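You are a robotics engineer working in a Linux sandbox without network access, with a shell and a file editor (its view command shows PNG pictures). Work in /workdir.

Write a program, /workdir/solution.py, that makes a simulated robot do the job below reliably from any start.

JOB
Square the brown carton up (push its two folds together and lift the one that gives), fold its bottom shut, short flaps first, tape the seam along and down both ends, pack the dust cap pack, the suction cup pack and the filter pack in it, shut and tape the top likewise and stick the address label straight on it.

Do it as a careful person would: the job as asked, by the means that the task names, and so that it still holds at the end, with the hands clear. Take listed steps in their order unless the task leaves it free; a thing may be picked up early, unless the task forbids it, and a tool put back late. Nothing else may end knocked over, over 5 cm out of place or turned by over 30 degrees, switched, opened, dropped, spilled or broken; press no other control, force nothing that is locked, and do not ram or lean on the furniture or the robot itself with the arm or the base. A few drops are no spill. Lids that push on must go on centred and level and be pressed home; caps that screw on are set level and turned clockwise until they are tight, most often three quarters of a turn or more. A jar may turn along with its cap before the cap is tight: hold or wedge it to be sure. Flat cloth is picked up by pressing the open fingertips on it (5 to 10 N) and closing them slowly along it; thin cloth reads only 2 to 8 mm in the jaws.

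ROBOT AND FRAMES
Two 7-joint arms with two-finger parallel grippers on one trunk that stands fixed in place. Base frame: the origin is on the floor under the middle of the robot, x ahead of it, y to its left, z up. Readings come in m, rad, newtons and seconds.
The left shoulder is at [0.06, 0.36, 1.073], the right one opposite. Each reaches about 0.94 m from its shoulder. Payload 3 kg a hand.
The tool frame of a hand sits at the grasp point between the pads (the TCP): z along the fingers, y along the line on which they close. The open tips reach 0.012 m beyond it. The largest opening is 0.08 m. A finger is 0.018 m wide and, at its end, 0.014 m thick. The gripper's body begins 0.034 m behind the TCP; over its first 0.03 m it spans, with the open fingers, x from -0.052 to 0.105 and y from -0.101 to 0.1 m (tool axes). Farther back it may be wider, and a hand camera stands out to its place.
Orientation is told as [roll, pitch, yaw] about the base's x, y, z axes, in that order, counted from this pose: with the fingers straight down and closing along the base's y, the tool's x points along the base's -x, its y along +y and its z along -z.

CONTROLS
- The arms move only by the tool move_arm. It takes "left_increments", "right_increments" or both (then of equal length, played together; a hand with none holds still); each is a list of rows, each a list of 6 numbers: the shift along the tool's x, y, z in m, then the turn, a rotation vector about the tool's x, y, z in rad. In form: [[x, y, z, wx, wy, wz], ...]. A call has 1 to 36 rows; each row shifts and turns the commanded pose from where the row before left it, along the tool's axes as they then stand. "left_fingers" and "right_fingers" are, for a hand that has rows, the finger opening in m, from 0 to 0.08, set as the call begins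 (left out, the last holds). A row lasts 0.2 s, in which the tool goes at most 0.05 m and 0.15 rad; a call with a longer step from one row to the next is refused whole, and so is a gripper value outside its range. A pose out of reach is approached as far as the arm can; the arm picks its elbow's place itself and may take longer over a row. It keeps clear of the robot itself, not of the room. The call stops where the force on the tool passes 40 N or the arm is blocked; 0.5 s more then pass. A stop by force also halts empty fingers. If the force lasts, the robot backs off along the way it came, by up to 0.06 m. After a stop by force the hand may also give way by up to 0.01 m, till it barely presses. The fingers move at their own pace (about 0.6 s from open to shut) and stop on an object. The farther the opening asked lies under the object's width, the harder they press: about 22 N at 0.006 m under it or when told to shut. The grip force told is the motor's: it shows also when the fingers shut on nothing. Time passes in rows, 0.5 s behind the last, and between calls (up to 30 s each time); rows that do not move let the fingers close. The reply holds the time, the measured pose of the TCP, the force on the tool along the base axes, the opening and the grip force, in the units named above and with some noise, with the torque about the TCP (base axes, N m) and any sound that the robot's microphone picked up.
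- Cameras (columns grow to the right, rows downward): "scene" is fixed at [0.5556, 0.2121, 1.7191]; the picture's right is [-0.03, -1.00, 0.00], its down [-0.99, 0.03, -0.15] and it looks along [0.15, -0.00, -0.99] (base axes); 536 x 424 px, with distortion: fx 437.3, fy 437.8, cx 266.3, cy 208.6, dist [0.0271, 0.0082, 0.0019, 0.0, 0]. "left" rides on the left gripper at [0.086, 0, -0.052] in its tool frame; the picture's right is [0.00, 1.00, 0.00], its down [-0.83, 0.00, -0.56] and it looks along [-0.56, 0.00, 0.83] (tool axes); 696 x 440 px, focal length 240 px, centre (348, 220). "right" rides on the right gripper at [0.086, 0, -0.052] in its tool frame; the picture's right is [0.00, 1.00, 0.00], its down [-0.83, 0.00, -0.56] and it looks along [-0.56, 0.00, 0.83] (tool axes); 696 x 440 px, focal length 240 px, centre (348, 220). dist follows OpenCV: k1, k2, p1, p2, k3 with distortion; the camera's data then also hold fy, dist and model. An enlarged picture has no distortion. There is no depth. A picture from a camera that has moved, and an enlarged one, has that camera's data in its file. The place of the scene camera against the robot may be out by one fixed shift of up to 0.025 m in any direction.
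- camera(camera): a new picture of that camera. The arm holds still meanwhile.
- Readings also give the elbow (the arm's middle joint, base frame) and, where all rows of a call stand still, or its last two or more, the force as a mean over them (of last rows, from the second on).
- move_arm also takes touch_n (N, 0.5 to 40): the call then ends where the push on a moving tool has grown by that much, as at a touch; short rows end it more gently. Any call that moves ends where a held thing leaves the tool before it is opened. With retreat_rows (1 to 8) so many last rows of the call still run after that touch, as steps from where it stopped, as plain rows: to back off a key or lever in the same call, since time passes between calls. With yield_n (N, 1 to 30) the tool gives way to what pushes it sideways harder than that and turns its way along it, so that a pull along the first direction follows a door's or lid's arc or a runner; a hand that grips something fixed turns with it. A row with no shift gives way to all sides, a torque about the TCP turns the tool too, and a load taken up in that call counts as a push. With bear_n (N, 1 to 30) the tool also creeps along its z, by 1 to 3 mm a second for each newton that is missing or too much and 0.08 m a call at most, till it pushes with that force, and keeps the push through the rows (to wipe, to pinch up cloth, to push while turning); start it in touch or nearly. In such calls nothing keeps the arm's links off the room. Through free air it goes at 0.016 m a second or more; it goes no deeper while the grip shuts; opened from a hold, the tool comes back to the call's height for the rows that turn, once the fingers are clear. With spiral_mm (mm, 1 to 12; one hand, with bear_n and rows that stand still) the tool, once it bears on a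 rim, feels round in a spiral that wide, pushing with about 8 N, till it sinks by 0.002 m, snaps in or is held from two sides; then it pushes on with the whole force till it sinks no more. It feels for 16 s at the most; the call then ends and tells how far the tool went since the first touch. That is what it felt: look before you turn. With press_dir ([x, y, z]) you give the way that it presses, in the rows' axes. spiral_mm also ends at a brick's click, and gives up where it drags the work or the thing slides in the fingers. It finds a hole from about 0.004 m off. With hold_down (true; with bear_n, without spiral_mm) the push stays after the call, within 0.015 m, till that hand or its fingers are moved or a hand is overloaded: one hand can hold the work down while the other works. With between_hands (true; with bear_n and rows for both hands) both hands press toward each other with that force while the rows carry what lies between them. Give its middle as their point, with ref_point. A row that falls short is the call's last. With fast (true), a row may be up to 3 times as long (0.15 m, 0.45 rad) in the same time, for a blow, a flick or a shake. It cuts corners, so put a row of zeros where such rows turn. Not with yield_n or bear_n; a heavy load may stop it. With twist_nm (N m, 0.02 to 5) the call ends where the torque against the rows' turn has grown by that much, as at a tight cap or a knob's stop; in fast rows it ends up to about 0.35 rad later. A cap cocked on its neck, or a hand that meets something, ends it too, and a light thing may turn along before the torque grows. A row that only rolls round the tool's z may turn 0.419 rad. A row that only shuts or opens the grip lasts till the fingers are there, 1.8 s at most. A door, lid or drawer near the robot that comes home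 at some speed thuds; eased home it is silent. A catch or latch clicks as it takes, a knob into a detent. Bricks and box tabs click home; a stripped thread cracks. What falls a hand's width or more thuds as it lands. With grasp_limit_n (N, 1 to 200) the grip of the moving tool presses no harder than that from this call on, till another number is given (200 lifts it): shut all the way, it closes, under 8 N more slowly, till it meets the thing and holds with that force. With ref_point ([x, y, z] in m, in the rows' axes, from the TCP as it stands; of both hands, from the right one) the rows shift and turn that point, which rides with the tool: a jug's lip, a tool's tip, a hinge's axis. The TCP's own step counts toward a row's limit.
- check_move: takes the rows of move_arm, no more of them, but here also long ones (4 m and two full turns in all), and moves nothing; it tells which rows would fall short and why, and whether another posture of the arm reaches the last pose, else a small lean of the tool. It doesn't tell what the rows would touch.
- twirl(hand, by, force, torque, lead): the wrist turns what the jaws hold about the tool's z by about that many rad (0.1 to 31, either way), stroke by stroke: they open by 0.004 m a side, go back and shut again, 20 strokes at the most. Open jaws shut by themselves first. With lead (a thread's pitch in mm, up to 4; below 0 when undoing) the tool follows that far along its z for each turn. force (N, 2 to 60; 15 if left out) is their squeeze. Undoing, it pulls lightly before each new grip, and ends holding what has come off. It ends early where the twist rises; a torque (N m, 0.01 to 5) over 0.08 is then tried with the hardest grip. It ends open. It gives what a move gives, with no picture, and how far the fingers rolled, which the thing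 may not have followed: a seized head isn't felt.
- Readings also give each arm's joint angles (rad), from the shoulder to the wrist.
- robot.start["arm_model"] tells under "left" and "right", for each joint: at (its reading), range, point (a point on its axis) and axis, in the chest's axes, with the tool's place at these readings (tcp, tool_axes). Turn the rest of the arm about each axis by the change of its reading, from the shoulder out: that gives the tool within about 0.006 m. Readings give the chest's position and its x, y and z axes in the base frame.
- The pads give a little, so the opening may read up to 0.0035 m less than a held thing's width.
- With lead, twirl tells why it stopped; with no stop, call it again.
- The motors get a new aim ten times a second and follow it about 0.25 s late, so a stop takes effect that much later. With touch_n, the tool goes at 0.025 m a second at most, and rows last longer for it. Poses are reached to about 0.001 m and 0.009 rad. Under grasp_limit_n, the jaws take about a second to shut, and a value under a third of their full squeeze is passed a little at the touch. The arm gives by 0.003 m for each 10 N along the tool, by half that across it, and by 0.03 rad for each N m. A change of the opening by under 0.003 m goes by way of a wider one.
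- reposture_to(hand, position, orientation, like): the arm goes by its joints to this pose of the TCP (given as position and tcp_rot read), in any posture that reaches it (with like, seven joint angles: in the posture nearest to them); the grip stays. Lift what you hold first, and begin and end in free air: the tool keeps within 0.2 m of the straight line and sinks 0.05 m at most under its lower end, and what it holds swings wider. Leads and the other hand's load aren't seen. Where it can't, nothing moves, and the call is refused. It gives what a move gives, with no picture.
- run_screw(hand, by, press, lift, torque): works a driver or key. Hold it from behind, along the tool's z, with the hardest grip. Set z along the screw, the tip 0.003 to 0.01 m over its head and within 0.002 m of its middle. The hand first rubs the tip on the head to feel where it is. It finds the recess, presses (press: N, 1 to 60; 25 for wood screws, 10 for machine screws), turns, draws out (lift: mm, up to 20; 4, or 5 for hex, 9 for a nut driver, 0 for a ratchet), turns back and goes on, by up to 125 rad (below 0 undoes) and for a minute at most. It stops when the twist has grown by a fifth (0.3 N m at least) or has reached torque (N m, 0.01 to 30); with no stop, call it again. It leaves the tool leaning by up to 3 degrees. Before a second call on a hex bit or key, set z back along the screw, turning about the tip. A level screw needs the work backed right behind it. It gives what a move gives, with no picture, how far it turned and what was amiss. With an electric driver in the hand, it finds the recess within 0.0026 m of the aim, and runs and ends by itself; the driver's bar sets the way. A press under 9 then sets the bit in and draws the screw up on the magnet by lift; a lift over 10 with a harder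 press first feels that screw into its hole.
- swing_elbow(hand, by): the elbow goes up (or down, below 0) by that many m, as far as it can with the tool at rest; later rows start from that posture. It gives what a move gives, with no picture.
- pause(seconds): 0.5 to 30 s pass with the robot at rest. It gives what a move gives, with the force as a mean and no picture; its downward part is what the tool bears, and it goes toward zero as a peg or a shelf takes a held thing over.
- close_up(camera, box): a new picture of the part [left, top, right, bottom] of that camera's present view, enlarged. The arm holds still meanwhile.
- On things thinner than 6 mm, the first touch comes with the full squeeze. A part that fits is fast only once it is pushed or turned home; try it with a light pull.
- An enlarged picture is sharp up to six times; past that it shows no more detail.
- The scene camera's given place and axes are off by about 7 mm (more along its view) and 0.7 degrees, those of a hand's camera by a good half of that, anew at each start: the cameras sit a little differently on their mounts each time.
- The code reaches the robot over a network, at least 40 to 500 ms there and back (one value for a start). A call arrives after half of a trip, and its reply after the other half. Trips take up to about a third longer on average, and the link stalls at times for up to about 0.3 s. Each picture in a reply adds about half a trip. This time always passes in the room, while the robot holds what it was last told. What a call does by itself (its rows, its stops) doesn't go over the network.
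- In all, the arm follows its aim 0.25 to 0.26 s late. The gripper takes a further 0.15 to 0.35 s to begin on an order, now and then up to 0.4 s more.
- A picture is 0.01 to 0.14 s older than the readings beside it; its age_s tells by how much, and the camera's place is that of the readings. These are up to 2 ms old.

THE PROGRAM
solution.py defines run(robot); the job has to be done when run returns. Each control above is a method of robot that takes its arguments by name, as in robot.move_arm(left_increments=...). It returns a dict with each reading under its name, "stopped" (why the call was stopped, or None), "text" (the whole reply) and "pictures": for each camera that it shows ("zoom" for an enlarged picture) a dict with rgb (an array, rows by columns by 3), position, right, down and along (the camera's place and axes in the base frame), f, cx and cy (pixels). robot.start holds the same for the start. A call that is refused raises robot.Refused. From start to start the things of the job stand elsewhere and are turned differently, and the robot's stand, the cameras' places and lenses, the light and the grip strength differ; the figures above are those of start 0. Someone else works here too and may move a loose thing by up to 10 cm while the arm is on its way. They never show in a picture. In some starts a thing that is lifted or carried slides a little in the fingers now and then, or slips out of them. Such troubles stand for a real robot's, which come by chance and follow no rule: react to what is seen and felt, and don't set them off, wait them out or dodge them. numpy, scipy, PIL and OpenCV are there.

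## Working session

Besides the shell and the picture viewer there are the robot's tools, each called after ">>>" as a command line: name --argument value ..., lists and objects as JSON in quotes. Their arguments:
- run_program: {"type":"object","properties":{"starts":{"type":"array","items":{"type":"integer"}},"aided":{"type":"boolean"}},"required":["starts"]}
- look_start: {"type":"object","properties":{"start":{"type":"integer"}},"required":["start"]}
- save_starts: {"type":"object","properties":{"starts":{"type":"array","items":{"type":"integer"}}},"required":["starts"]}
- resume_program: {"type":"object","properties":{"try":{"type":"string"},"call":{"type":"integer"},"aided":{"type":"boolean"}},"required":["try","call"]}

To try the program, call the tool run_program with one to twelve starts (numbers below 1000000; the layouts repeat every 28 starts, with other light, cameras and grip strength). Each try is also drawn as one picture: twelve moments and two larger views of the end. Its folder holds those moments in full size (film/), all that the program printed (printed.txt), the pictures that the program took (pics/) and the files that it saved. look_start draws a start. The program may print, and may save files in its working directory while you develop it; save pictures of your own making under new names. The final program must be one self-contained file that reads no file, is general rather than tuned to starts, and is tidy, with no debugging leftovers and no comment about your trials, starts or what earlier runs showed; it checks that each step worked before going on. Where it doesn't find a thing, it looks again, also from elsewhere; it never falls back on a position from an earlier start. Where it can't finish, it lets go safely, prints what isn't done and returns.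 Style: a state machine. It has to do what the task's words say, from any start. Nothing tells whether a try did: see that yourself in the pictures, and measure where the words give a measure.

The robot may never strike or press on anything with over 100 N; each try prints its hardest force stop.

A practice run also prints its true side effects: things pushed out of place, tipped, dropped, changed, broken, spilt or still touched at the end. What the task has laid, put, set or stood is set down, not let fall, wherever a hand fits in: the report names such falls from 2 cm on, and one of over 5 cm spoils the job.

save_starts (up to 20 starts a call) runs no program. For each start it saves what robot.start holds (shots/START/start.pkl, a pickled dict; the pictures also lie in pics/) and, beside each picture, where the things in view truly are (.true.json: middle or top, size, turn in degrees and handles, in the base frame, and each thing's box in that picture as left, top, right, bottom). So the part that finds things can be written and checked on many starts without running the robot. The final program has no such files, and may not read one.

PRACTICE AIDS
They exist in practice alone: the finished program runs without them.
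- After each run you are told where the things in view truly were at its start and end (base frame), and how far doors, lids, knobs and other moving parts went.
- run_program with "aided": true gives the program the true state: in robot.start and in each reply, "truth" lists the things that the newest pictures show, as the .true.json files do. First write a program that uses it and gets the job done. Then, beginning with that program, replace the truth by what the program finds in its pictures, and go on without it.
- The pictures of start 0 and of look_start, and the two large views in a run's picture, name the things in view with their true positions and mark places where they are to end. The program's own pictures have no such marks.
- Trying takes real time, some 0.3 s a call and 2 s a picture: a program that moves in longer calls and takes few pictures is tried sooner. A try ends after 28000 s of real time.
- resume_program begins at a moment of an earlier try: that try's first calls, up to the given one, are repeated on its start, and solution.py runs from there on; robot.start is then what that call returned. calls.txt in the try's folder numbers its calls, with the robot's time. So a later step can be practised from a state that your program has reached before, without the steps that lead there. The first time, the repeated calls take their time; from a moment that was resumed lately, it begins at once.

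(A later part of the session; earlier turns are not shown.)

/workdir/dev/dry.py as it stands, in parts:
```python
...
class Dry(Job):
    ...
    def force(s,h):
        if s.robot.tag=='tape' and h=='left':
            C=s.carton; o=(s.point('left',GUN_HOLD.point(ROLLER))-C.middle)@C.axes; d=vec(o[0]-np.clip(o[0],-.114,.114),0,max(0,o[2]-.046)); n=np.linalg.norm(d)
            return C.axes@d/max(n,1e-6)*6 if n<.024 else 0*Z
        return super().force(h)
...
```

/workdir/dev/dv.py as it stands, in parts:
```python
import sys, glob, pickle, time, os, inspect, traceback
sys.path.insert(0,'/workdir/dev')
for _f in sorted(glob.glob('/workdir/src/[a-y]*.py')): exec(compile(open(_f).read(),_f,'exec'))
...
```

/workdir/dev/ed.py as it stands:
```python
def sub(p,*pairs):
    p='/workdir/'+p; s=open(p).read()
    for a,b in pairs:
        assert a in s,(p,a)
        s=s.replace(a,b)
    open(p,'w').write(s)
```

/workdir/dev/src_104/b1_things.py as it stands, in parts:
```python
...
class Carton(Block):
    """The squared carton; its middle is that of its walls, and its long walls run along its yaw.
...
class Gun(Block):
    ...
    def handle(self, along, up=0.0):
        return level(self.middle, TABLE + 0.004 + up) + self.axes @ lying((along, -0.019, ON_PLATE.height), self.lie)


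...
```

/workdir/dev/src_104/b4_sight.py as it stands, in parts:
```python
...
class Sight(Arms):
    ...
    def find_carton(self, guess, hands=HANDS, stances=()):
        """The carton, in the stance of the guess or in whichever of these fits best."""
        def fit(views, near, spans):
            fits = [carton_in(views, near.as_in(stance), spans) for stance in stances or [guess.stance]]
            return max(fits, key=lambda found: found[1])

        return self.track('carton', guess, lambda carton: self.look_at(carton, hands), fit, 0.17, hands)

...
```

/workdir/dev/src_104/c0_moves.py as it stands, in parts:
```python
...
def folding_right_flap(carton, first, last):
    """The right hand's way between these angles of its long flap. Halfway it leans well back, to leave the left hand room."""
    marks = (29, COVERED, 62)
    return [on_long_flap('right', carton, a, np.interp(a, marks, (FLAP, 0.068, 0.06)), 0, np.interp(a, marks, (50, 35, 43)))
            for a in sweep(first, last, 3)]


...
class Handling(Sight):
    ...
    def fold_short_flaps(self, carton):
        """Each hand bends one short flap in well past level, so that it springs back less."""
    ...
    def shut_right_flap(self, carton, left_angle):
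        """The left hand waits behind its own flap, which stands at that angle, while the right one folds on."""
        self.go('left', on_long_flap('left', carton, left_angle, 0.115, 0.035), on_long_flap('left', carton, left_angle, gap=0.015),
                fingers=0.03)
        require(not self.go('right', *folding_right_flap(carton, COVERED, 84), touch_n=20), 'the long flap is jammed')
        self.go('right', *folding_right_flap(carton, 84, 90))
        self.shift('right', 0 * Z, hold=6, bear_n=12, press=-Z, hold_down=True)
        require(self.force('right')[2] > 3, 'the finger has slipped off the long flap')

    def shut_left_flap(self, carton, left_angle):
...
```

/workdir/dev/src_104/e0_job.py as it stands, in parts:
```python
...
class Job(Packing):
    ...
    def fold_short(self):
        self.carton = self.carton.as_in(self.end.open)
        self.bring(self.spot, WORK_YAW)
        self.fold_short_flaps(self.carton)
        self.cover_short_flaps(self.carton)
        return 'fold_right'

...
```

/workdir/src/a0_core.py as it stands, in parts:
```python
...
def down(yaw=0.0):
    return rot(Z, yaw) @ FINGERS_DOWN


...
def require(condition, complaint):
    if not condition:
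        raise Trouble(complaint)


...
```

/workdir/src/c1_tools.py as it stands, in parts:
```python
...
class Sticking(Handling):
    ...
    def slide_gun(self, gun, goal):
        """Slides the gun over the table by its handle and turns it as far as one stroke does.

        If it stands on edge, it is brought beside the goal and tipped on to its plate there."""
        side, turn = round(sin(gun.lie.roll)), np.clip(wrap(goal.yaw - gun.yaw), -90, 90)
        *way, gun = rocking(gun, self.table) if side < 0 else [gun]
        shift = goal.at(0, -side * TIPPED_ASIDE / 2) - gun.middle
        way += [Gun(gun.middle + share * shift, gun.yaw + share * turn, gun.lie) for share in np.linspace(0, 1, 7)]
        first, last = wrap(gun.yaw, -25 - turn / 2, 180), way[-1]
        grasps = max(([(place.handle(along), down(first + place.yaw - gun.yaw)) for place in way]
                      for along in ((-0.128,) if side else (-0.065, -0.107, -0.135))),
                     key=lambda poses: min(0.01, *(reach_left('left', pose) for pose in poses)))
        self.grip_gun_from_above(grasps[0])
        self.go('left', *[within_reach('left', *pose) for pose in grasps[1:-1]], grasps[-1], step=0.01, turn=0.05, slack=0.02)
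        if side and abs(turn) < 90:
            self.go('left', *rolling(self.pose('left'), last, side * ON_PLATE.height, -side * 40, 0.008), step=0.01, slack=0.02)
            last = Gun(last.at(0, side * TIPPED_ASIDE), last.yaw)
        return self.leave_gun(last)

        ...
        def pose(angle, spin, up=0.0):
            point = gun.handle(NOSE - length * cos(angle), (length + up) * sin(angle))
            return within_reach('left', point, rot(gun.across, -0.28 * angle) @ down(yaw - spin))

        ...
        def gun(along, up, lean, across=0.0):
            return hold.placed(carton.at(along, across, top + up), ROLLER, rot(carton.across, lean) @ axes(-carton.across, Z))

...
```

```bash
cd /workdir; grep -E "FIT.*carton_in" runs/105_start158/log.txt | cut -c1-160 | head -8;  grep -E "FIT.*carton_in" runs/097_start100/log.txt | cut -c1-160 | head -8; cat src/b3_find.py src/b4_sight.py
```

```text
FIT #100 carton_in  2 [0.626 0.195] -2.9 [0.23] cpu 0.6 guess [-4.  1. -1.] wall 0.2275 skew -0.0 err [-0.9  1.2 -0.3]
FIT #111 carton_in  2 [0.621 0.19 ] 0.3 [0.29] cpu 0.6 guess [-0. -0.  0.] open 0.247 skew -1.8 err [-0.1  0.3  0.1]
FIT #127 carton_in  2 [0.621 0.19 ] 30.9 [0.29] cpu 0.6 guess [-0.  0. -1.] open 0.247 skew -1.3 err [-0.7 -0.3 -1.1]
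FIT #159 carton_in  2 [0.59  0.269] 21.0 [0.22] cpu 0.6 guess [-31.  79. -10.] open 0.247 skew -2.5 err [ 1.2 -1.2  0.4]
FIT #159 carton_in  2 [0.589 0.268] 20.3 [0.19] cpu 0.6 guess [-32.  78. -11.] ajar 0.174 skew -2.8 err [ 0.4 -2.6 -0.3]
FIT #159 carton_in  2 [0.589 0.27 ] 20.7 [0.15] cpu 0.6 guess [-32.  80. -10.] shut 0.174 skew -2.6 err [ 0.5 -0.7  0.1]
FIT #159 carton_in  2 [0.589 0.269] 20.8 [0.17] cpu 0.5 guess [-32.  79. -10.] taped 0.174 skew -2.8 err [ 0.  -1.1  0.1]
FIT #162 carton_in  2 [0.59  0.268] 22.1 [0.21] cpu 0.6 guess [ 0. -1.  1.] open 0.247 skew -1.5 err [ 1.2 -2.2  1.4]
FIT #88 carton_in  2 [0.635 0.21 ] -0.1 [0.25] cpu 0.7 guess [ 2. 16.  0.] wall 0.2275 skew 5.0 err [ 0.2  1.5 -0.1]
FIT #100 carton_in  2 [0.624 0.19 ] -0.4 [0.31] cpu 0.7 guess [-0.  0. -0.] open 0.247 skew -1.0 err [-0.2  0.9 -0.7]
FIT #117 carton_in  2 [0.625 0.191] 32.1 [0.31] cpu 0.6 guess [0. 1. 0.] open 0.247 skew -1.1 err [-0.3  0.1  0.1]
FIT #147 carton_in  2 [0.606 0.255] 27.3 [0.21] cpu 0.6 guess [-19.  64.  -5.] open 0.247 skew -0.6 err [ 2.1  0.8 -1. ]
FIT #147 carton_in  2 [0.604 0.253] 28.2 [0.21] cpu 0.6 guess [-21.  63.  -4.] ajar 0.174 skew -1.3 err [ 0.2 -0.7 -0. ]
FIT #147 carton_in  2 [0.604 0.253] 28.4 [0.17] cpu 0.6 guess [-21.  62.  -4.] shut 0.174 skew -1.3 err [ 0.1 -1.   0.1]
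FIT #150 carton_in  2 [0.604 0.254] 27.9 [0.22] cpu 0.6 guess [-2. -1.  1.] open 0.247 skew -1.3 err [ 0.1 -0.5 -0.4]
FIT #150 carton_in  2 [0.604 0.253] 28.2 [0.21] cpu 0.6 guess [-2. -1.  1.] ajar 0.174 skew -0.6 err [ 0.  -0.6 -0.1]


# ---------------------------------------------------------------- finding things in pictures

def groove(start, end, width):
    aside = np.cross(Z, unit(np.subtract(end, start))) * width / 2
    return np.vstack([edge(start - aside, end - aside, DARKER, piece=0.12), edge(start + aside, end + aside, LIGHTER, piece=0.12)])


def disc(x, y, height, radius, tint):
    """Short tangents all round a disc."""
    return np.vstack([edge(*[vec(x, y, height) + radius * heading(angle + aside) for aside in (-12, 12)], tint)
                      for angle in range(0, 360, 45)])


def standing_gun(lie):
    """The edges of a gun that stands on edge: its handle's axis, the rim of its plate, its reel and the tape that runs to its roller."""
    def line(first, last, height, tint, piece=1.0):
        return edge(*lying([(*first, height), (*last, height)], lie)[::-up], tint, piece=piece)

    def band(first, last, width, tint, piece=1.0):
        return [line(first, last, ON_PLATE.height - width / 2, tint, piece), line(last, first, ON_PLATE.height + width / 2, tint, piece)]

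    up = round(sin(lie.roll))
    rim = ((-0.04, -0.034), (0.14, -0.052)) if up < 0 else ((-0.04, 0.021), (0.066, 0.023))
    reel = [REEL + 0.051 * vec(sin(angle), up * cos(angle)) for angle in lie.pitch / 2 + vec(-22, 37)]
    return np.vstack([*band((-0.1525, -0.019), (-0.03, -0.019), 0, REDDER, 0.032), line(*rim, -0.001, -YELLOWER, 0.1),
                      *band(*reel, 0.05, YELLOWER), *band((0.105, -0.005), (0.145, -0.05), 0.05, YELLOWER)])


class RoundHandle(namedtuple('RoundHandle', 'view')):
    """A view in which the first eight edges, which lie on the axis of the gun's handle, count where its outline shows."""

    def contrast(self, edges, blur):
        edges = edges.copy()
        axis = edges[:, :8, :2]
        aside = np.cross(axis[:, :, 1] - axis[:, :, 0], self.view.position - axis[:, :, 0])[:, :, None]
        axis += 0.0165 * aside / np.linalg.norm(aside, axis=-1, keepdims=True)
        return self.view.contrast(edges, blur)


PAD_LINES = (((0.009, 0.0404, 0.0095), (0.009, 0.0496, 0.0095), (0.009, 0.0496, -0.0054)),
             ((0.009, 0.0489, -0.0054), (-0.009, 0.0489, -0.0054), (-0.009, 0.0404, -0.0054), (-0.009, 0.0404, 0.0006)))
PAD_EDGES = np.vstack([edge(vec(*a) * (1, side, 1), vec(*b) * (1, side, 1), side * LIGHTER, (-Z, -Z))
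                       for side in (-1, 1) for line in PAD_LINES for a, b in zip(line, line[1:])])
SLIT_EDGES = np.vstack([groove(vec(-0.0355, side * 0.047, 0.009), vec(-0.0355, side * 0.122, 0.009), 0.0055) for side in (-1, 1)])
FLAT_EDGES = np.vstack([SLIT_EDGES, SLIT_EDGES, ring(rectangle((-0.184, 0.184), (-0.123, 0.123), 0.009), ANY, piece=0.13)]
                       + [groove(vec(a, side * crease, 0.009), vec(b, side * crease, 0.009), 0.006) for side in (-1, 1)
                          for a, b, crease in ((-0.18, -0.04, SHORT_CREASE), (-0.03, 0.18, LONG_CREASE))])
PLATE = ((-0.043, -0.021, 0.057), (0.066, -0.023, 0.061), (0.146, 0.05, 0.063), (-0.043, 0.034, 0.057))
GUN_EDGES = {ON_PLATE: np.vstack([ring(rectangle((-0.1525, -0.0215), (-0.0295, -0.0085), 0.037), REDDER, piece=0.045),
                                  disc(*REEL, 0.057, 0.037, (REDDER - YELLOWER) / 2)]),
             UPTURNED: np.vstack([ring(rectangle((-0.1535, -0.045), (0.008, 0.029), 0.033), REDDER, piece=0.045),
                                  ring(PLATE, -YELLOWER, piece=0.07)]),
             **{lie: standing_gun(lie) for lie in ON_EDGE}}
HELD_LABEL_EDGES = ring([(0.038, 0, 0.106), (-0.038, 0, 0.106), (-0.038, 0, -0.008), (0.038, 0, -0.008)], LIGHTER / 2,
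                        piece=0.04, faces=(Y, -Y))
HANDLE_WIDTH, HANDLE_RIM, HANDLE_END = 0.022, -0.0068, vec(-0.0147, 0, -0.0118)
BESIDE_TAPE = np.linspace(0.036, 0.055, 9)
TABLE_EDGES = np.vstack([edge(0.9 * Y, 0 * Y, YELLOWER, piece=0.1), edge(0 * X, 0.4 * X, YELLOWER, piece=0.1)])


def mount_error(view, pose):
    """How the camera sits off its stated place, told by the open fingers' pads: shift in the tool frame, and roll."""
    def edges_at(errors):
        turns = Rotation.from_rotvec(-np.radians(errors[:, 3:]) * CAMERA_AXES[:, 2]).as_matrix()
        edges = np.repeat(PAD_EDGES[None], len(errors), axis=0)
        ends = (PAD_EDGES[:, :2] - CAMERA - errors[:, None, None, :3]) @ turns.transpose(0, 2, 1)[:, None] + CAMERA
        edges[:, :, :2], edges[:, :, 3:] = pose[0] + ends @ pose[1].T, -pose[1][:, 2]
        return edges

    steps = (0.0015, 0.0015, 0.0015, 1)
    error, contrast = refine([view], edges_at, candidates([view], edges_at, np.zeros(4), (0.014, 0.011, 0.015, 0), steps, 6), steps)
    return error if contrast > 0.45 else None


def flat_in(views, guess, spans):
    steps = (0.006, 0.006, 3)
    places = candidates(views, lambda places: posed(SLIT_EDGES, places), (*guess.middle[:2], guess.yaw), spans, steps, 40)
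    place, contrast = refine(views, lambda places: posed(FLAT_EDGES, places), places, steps, 0.0012 * len(views))
    return Block(place, place[2], FLAT), contrast


def gun_in(views, guess, spans, lies=()):
    fits = [(*locate([RoundHandle(view) for view in views] if lie in ON_EDGE else views, GUN_EDGES[lie],
                     (*guess.middle[:2], guess.yaw), spans, (0.01, 0.01, 6)), lie) for lie in lies or [guess.lie]]
    place, contrast, lie = max(fits, key=lambda fit: fit[1])
    return Gun(place, place[2], lie), contrast


def label_in(views, guess, spans, tint=LIGHTER / 4):
    """The label, lying level at the height of the guess; the tint sets it off from what it lies on."""
    edges = ring(rectangle((-0.0575, 0.0575), (-0.0385, 0.0385), guess.size[2]), tint)
    place, contrast = locate(views, edges, (*guess.middle[:2], guess.yaw), spans, (0.009, 0.009, 8))
    return Block(place, place[2], guess.size), contrast


def carton_edges(stance):
    edges = box_edges(stance.size - (vec(0.004, 0.001, 0) if stance.top == 'wall' else vec(0.007, 0.001, 0)), 0.12)
    edges[:, :2] -= stance.offset * X
    crease = stance.height + LONG_CREASE
    if stance.top == 'shut':
        edges = np.vstack([edges] + 2 * [groove(vec(-0.105, 0, stance.size[2]), vec(0.105, 0, stance.size[2]), 0.003)])
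    if stance.top == 'taped':
        edges = np.vstack([edges] + [edge(*[vec(side * end, side * 0.024, stance.size[2]) for end in (0.105, -0.105)], YELLOWER / 2, piece=0.12)
                                     for side in (-1, 1)])
    if stance.top == 'ajar':
        for side in (-1, 1):
            hinge, tip = vec(0, side * SHORT / 2, crease), vec(0, side * (SHORT / 2 - FLAP * sin(45)), crease + FLAP * cos(45))
            rim = [hinge - 0.11 * X, tip - 0.11 * X, tip + 0.11 * X, hinge + 0.11 * X]
            edges = np.vstack([edges] + [edge(a, b, piece=0.12) for a, b in zip(rim, rim[1:])])
    if stance.top == 'left flap out':
        edges = np.vstack([edges[edges[:, :2, 1].min(axis=1) < 0.07],
                           edge(vec(-0.105, SHORT / 2, crease), vec(0.105, SHORT / 2, crease), piece=0.12)])
    return edges


def carton_in(views, guess, spans):
    edges, height = carton_edges(guess.stance), guess.stance.height

    def edges_at(places):
        slant = np.outer(Z, Y) if guess.stance.top == 'wall' else np.outer(Y, X)
        skewed = np.repeat(edges[None], len(places), axis=0)
        skewed[:, :, :2] += (edges[:, :2] - height * Z) @ slant * np.radians(places[:, 3, None, None, None])
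        return posed(skewed, places)

    places = candidates(views, edges_at, (*guess.middle[:2], guess.yaw, 0), (*spans, 0), (0.01, 0.01, 5, 1), 8)
    place, contrast = refine(views, edges_at, places, (0.01, 0.01, 5, 3), 0.0018)
    return Carton(place, place[2], guess.stance, place[3]), contrast


def likeness(name, colour):
    """How far each colour, told against the table's, is that of this pack: 0 to 1."""
    red, yellow = colour[..., 1], colour[..., 2]
    margin = {'dust cap pack': np.minimum(red - 1.5 * yellow - 0.35, red + 0.1),
              'suction cup pack': np.minimum(red - 0.15, yellow - 0.1),
              'filter pack': -red - yellow - 0.85}[name]
    return np.clip(margin / 0.3, 0, 1)


class Patch(namedtuple('Patch', 'view mask')):
    """A view in which a box's outline counts against it where the box's colour, given by the mask, goes on beyond it."""

    def contrast(self, edges, blur):
        start, end, _, face, other_face = np.moveaxis(edges, -2, 0)
        sight = self.view.position - start
        outline = (face * sight).sum(axis=-1) * (other_face * sight).sum(axis=-1) < 0
        beyond = np.linspace(start, end, 5)[1:-1] + (0.004 + blur) * (face + other_face)
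        return self.view.contrast(edges, blur) - outline * sample(self.mask, self.view.pixels(beyond)).mean(axis=0)


def pack_in(views, name, area, shapes):
    """The pack, lying in one of these shapes, where its colour is densest in the area (low x, y, high x, y)."""
    points = np.stack(np.meshgrid(*[np.arange(area[i], area[i + 2], 0.005) for i in (0, 1)], [TABLE + 0.025]), axis=-1)[:, :, 0]
    patches = [Patch(view, likeness(name, view.colour) * view.open) for view in views]
    votes = np.mean([sample(mask, view.pixels(points)) for view, mask in patches], axis=0)
    votes = cv2.GaussianBlur(votes, (0, 0), 4, borderType=cv2.BORDER_CONSTANT)
    x, y, _ = points.reshape(-1, 3)[votes.argmax()]
    views = [Patch(view.near(mask > 0.5, 0.02 * view.focal / np.linalg.norm(view.position - (x, y, TABLE))), mask) for view, mask in patches]
    fits = [(*locate(views, box_edges(shape), (x, y, 0), (0.04, 0.04, 90), (0.004, 0.004, 6), 0.0005 * len(views)), shape) for shape in shapes]
    place, contrast, shape = max(fits, key=lambda fit: fit[1])
    return Block(place, place[2], shape), contrast, votes.max()


def hold_in(view, pose, edges, spans):
    """How a held thing lies between the fingers, from its edges as they lie in the tool frame when it has not moved."""
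    edges = edges.copy()
    edges[:, [0, 1, 3, 4]] = edges[:, [0, 1, 3, 4]][..., [2, 0, 1]]
    (z, x, angle), contrast = locate([view], edges, (0, 0, 0), spans, (0.002, 0.002, 2), frame=(pose[0], pose[1][:, [2, 0, 1]]))
    return Hold((x, 0, z), angle), contrast


def tape_shows(views, point, across):
    """Whether the tape covers this point of a face: it is yellower than the card on both sides of it, or it gleams."""
    def colour(view, offsets):
        return np.median(sample(view.colour, view.pixels(point + np.outer(offsets, across))), axis=0)

    steps = [colour(view, np.linspace(-0.014, 0.014, 15)) - (colour(view, -BESIDE_TAPE) + colour(view, BESIDE_TAPE)) / 2 for view in views]
    return any(step[2] > 0.15 or step[0] > 0.25 for step in steps)


def handle_in(view, pose):
    """How the tape gun lies in the fingers: the nearer its red handle is to the camera, the wider it looks.

    A gun that has swung far comes to rest with its handle against the camera."""
    _, patches = cv2.connectedComponents(np.uint8(likeness('dust cap pack', view.colour) > 0.5))
    middle = patches[100:300, 330:366]
    if np.mean(middle > 0) < 0.5:
        return None
    handle = patches == np.bincount(middle[middle > 0]).argmax()
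    if handle[:280].sum(axis=1).max() > 280:
        return Hold(turn=20)
    change = np.linalg.norm(np.gradient(cv2.blur(view.rgb.astype(np.float32), (1, 7)), axis=1), axis=2) ** 2

    def border(row, column):
        columns = np.arange(column - 4, column + 5).clip(0, change.shape[1] - 1)
        return np.average(columns, weights=change[row, columns] + 1e-6)

    def ray(column, row):
        return pose[1].T @ view.axes @ vec(*(vec(column, row) - view.centre) / view.focal, 1)

    camera, points = pose[1].T @ (view.position - pose[0]), []
    for row in np.flatnonzero(handle[:280].any(axis=1))[5::5]:
        left, right = (border(row, column) for column in np.flatnonzero(handle[row])[[0, -1]])
        points.append(camera + ray((left + right) / 2, row) * view.focal * HANDLE_WIDTH / max(right - left, 1))
    x, _, z = np.transpose(points)
    slope = theilslopes(z, x)[0]
    height = np.median(z - slope * x) - HANDLE_RIM
    column = round((left + right) / 2)
    blue = np.log(view.rgb[300:412, column - 10:column + 11, 2].mean(axis=1) + 12)
    end = ray(column, 302 + (blue[:-4] - blue[4:]).argmax())
    end = camera + end * (height + HANDLE_END[2] + slope * camera[0] - camera[2]) / (end[2] - slope * end[0])
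    angle = -math.degrees(math.atan(slope))
    return Hold((end - rot(Y, angle) @ HANDLE_END) * (1, 0, 1), angle)


# ---------------------------------------------------------------- looking

# Places (x, y, z, yaw) from which the hands see the whole table.
OVERVIEWS = ({'left': (0.6, 0.47, 1.08, 0), 'right': (0.6, 0.03, 1.08, 0)},
             {'left': (0.72, 0.33, 1.08, -80), 'right': (0.66, -0.16, 1.08, 60)},
             {'left': (0.62, 0.68, 1.1, -20), 'right': (0.66, 0.05, 1.1, 165)})
NEAR = (0.11, 0.11, 30)
FINGER = ((-0.002, 0.014), (0.017, 0.014), (-0.002, -0.008), (0.04, -0.034), (0.01, -0.034))


def side_axes(hand, across, toward, slant):
    """A hand at its side of the carton, pointing along `toward` and inward, its camera outside."""
    outward = SIDE[hand] * across
    return axes(toward * sin(slant) - outward * cos(slant), outward)


def apart(one, other):
    return np.linalg.norm((one.middle - other.middle)[:2])


class Sight(Arms):

    def __init__(self, robot):
        super().__init__(robot)
        self.mount = {hand: np.zeros(4) for hand in HANDS}
        self.wood = {hand: np.zeros(3, np.float32) for hand in HANDS}
        self.table = None

    def view(self, hand, hide_fingers=True):
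        """A new picture from that hand, with colours told against the table's and the hands left out."""
        picture = self.call('camera', camera=hand)['pictures'][hand]
        p, R = self.pose(hand)
        view = View(picture['rgb'], vec(*picture['position']) + R @ self.mount[hand][:3],
                    np.column_stack([picture[key] for key in ('right', 'down', 'along')]) @ rot(Z, self.mount[hand][3]),
                    picture['f'], vec(picture['cx'], picture['cy']))
        view.colour -= self.wood[hand]
        for side in (-1, 1) if hide_fingers else ():
            view.hide(p + np.array([(x, side * (self.gap(hand) / 2 + y), z) for x in (-0.013, 0.013) for y, z in FINGER]) @ R.T)
        other = HANDS[hand == 'left']
        for part in np.split(hand_points(self.pose(other), self.gap(other)), [len(BODY)]):
            view.hide(part)
        return view

    def overview(self, places, hands=HANDS):
        self.travel({hand: (vec(*places[hand][:3]), down(places[hand][3])) for hand in hands}, fingers=0.08)
        return [self.view(hand) for hand in hands]

    def calibrate(self, hand):
        """Measures how that hand's camera sits on it."""
        self.mount[hand] = np.zeros(4)
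        for places in OVERVIEWS:
            self.travel({hand: (vec(*places[hand][:3]), down(places[hand][3]))}, fingers=0.08)
            error = mount_error(self.view(hand, False), self.pose(hand))
            if error is not None:
                self.mount[hand] = error
                return
        raise Trouble(f'the {hand} camera does not show its fingers')

    def search(self, what, fit, least, hands=HANDS, seen=()):
        """Tries the views at hand, then looks over the table from one side after another, until the fit is good."""
        fits = []
        for places in (None,) * bool(seen) + OVERVIEWS:
            fits.append(fit(self.overview(places, hands) if places else seen))
            if fits[-1][1] > least:
                break
        found, contrast = max(fits, key=lambda result: result[1])
        require(contrast > 0.7 * least, f'the {what} is not to be seen')
        return found

    def track(self, what, guess, look, fit, least, hands=HANDS):
        """Looks at a thing from near; follows it if it has been moved, and searches for it if it is gone.

        A faint fit will do where it confirms what was seen before."""
        for _ in range(4):
            found, contrast = fit(look(guess), guess, NEAR)
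            confirmed = apart(found, guess) < 0.012 and abs(found.yaw - guess.yaw) < 5
            if contrast < least * (0.6 if confirmed else 1):
                found = self.search(what, lambda views: fit(views, guess, (0.17, 0.22, 50)), 0.7 * least, hands)
            elif apart(found, guess) < 0.04 and abs(found.yaw - guess.yaw) < 15:
                return found
            guess = found
        raise Trouble(f'the {what} is not to be seen clearly')

    def find_table(self, views):
        def fit(views):
            return locate(views, TABLE_EDGES, (0.55, -0.18, 0), (0.15, 0.15, 0), (0.01, 0.01, 1), 0.003)

        near, right, _ = self.search('table', fit, 0.12, seen=views)
        self.table = Table(near, right, right + TABLE_LENGTH)
        points = grid((near + 0.18, right + 0.5, TABLE), (0.15, 0.45, 0), (0.01, 0.01, 1))
        for hand, view in zip(HANDS, views):
            pixels = view.pixels(points)
            wood = np.median(sample(view.colour, pixels)[sample(view.open, pixels) > 0.99], axis=0) * np.float32([0, 1, 1])
            self.wood[hand] += wood
            view.colour -= wood

    def find_flat(self, guess):
        def look(flat):
            self.travel({'left': (level(flat.middle - 0.1 * X, 1.02), down())}, fingers=0.08)
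            return [self.view('left')]

        return self.track('flat carton', guess, look, flat_in, 0.2)

    def look_at(self, carton, hands=HANDS):
        self.travel({hand: (level(carton.hull.at(0, SIDE[hand] * 0.12), TABLE + carton.size[2] + 0.16),
                            side_axes(hand, carton.across, -Z, 90)) for hand in hands}, fingers=0.08)
        return [self.view(hand) for hand in hands]

    def find_carton(self, guess, hands=HANDS, stances=()):
        """The carton, in the stance of the guess or in whichever of these fits best."""
        def fit(views, near, spans):
            fits = [carton_in(views, near.as_in(stance), spans) for stance in stances or [guess.stance]]
            return max(fits, key=lambda found: found[1])

        return self.track('carton', guess, lambda carton: self.look_at(carton, hands), fit, 0.17, hands)

    def missing_tape(self, carton):
        """The name of a face on which the tape does not show all along, if there is one."""
        top = carton.at(up=LONG_CREASE + CARD / 2)
        views = self.look_at(carton)
        if not all(tape_shows(views, top + along * carton.along, carton.across) for along in np.linspace(-0.1, 0.1, 9)):
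            return 'seam'
        self.withdraw('right')
        for name, way in (('near end', -1), ('far end', 1)):
            self.travel({'left': (level(carton.at(way * 0.13), top[2] + 0.06), down(carton.yaw - 90 - way * 90))})
            views = [self.view('left')]
            if not all(tape_shows(views, top + way * (LONG + CARD) / 2 * carton.along - depth * Z, carton.across) for depth in (0.015, 0.035)):
                return name
        return None
```

```bash
cd /workdir; python3 - <<'E'
import sys; sys.path.insert(0,'/workdir/dev')
from ed import sub
sub('src/e0_job.py',('''        self.fold_short_flaps(self.carton)
''','''        self.fold_short_flaps(self.carton)
        self.carton = self.find_carton(self.carton)
'''))
sub('src/c0_moves.py',('''        require(self.force('right')[2] > 3, 'the finger has slipped off the long flap')
''','''        sunk = folding_right_flap(carton, 84, 90)[-1][0][2] - self.pose('right')[0][2]
        require(self.force('right')[2] > 3 and sunk < 0.01, 'the finger has slipped off the long flap')
'''))
sub('src/c1_tools.py',('''        grasps = max(([(place.handle(along), down(first + place.yaw - gun.yaw)) for place in way]
                      for along in ((-0.128,) if side else (-0.065, -0.107, -0.135))),
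''','''        grasps = max(([(place.handle(along), down(first + place.yaw - gun.yaw) @ rot(Y, lean)) for place in way]
                      for lean in (0, 10, -10) for along in ((-0.128,) if side else (-0.065, -0.107, -0.135))),
'''))
from dv import *
c=Carton((0,0),0,UPENDED); print(folding_right_flap(c,84,90)[-1][0]-c.middle)
E
grep -h "shut_right_flap bear" runs/10[25]_*/log.txt runs/097*/log.txt | sed 's/.*R(\([^)]*\)).*/\1/' | awk '{print $3}' | sort -n | uniq -c; cd /tmp; python3 /workdir/dev/dry.py 2 | tail -5
```

```text
[ 0.047 -0.03   0.065]
      1 36
      1 50
     25 64
     34 65
2; calls; 383; square_carton/r clear 0.012
{'square_carton': (np.float64(0.023), 54), 'fold_short': (np.float64(0.017), 264), 'fold_left': (np.float64(0.005), 98), 'make_room': (np.float64(0.013), 199), 'stick_label': (np.float64(0.022), 365)}
```

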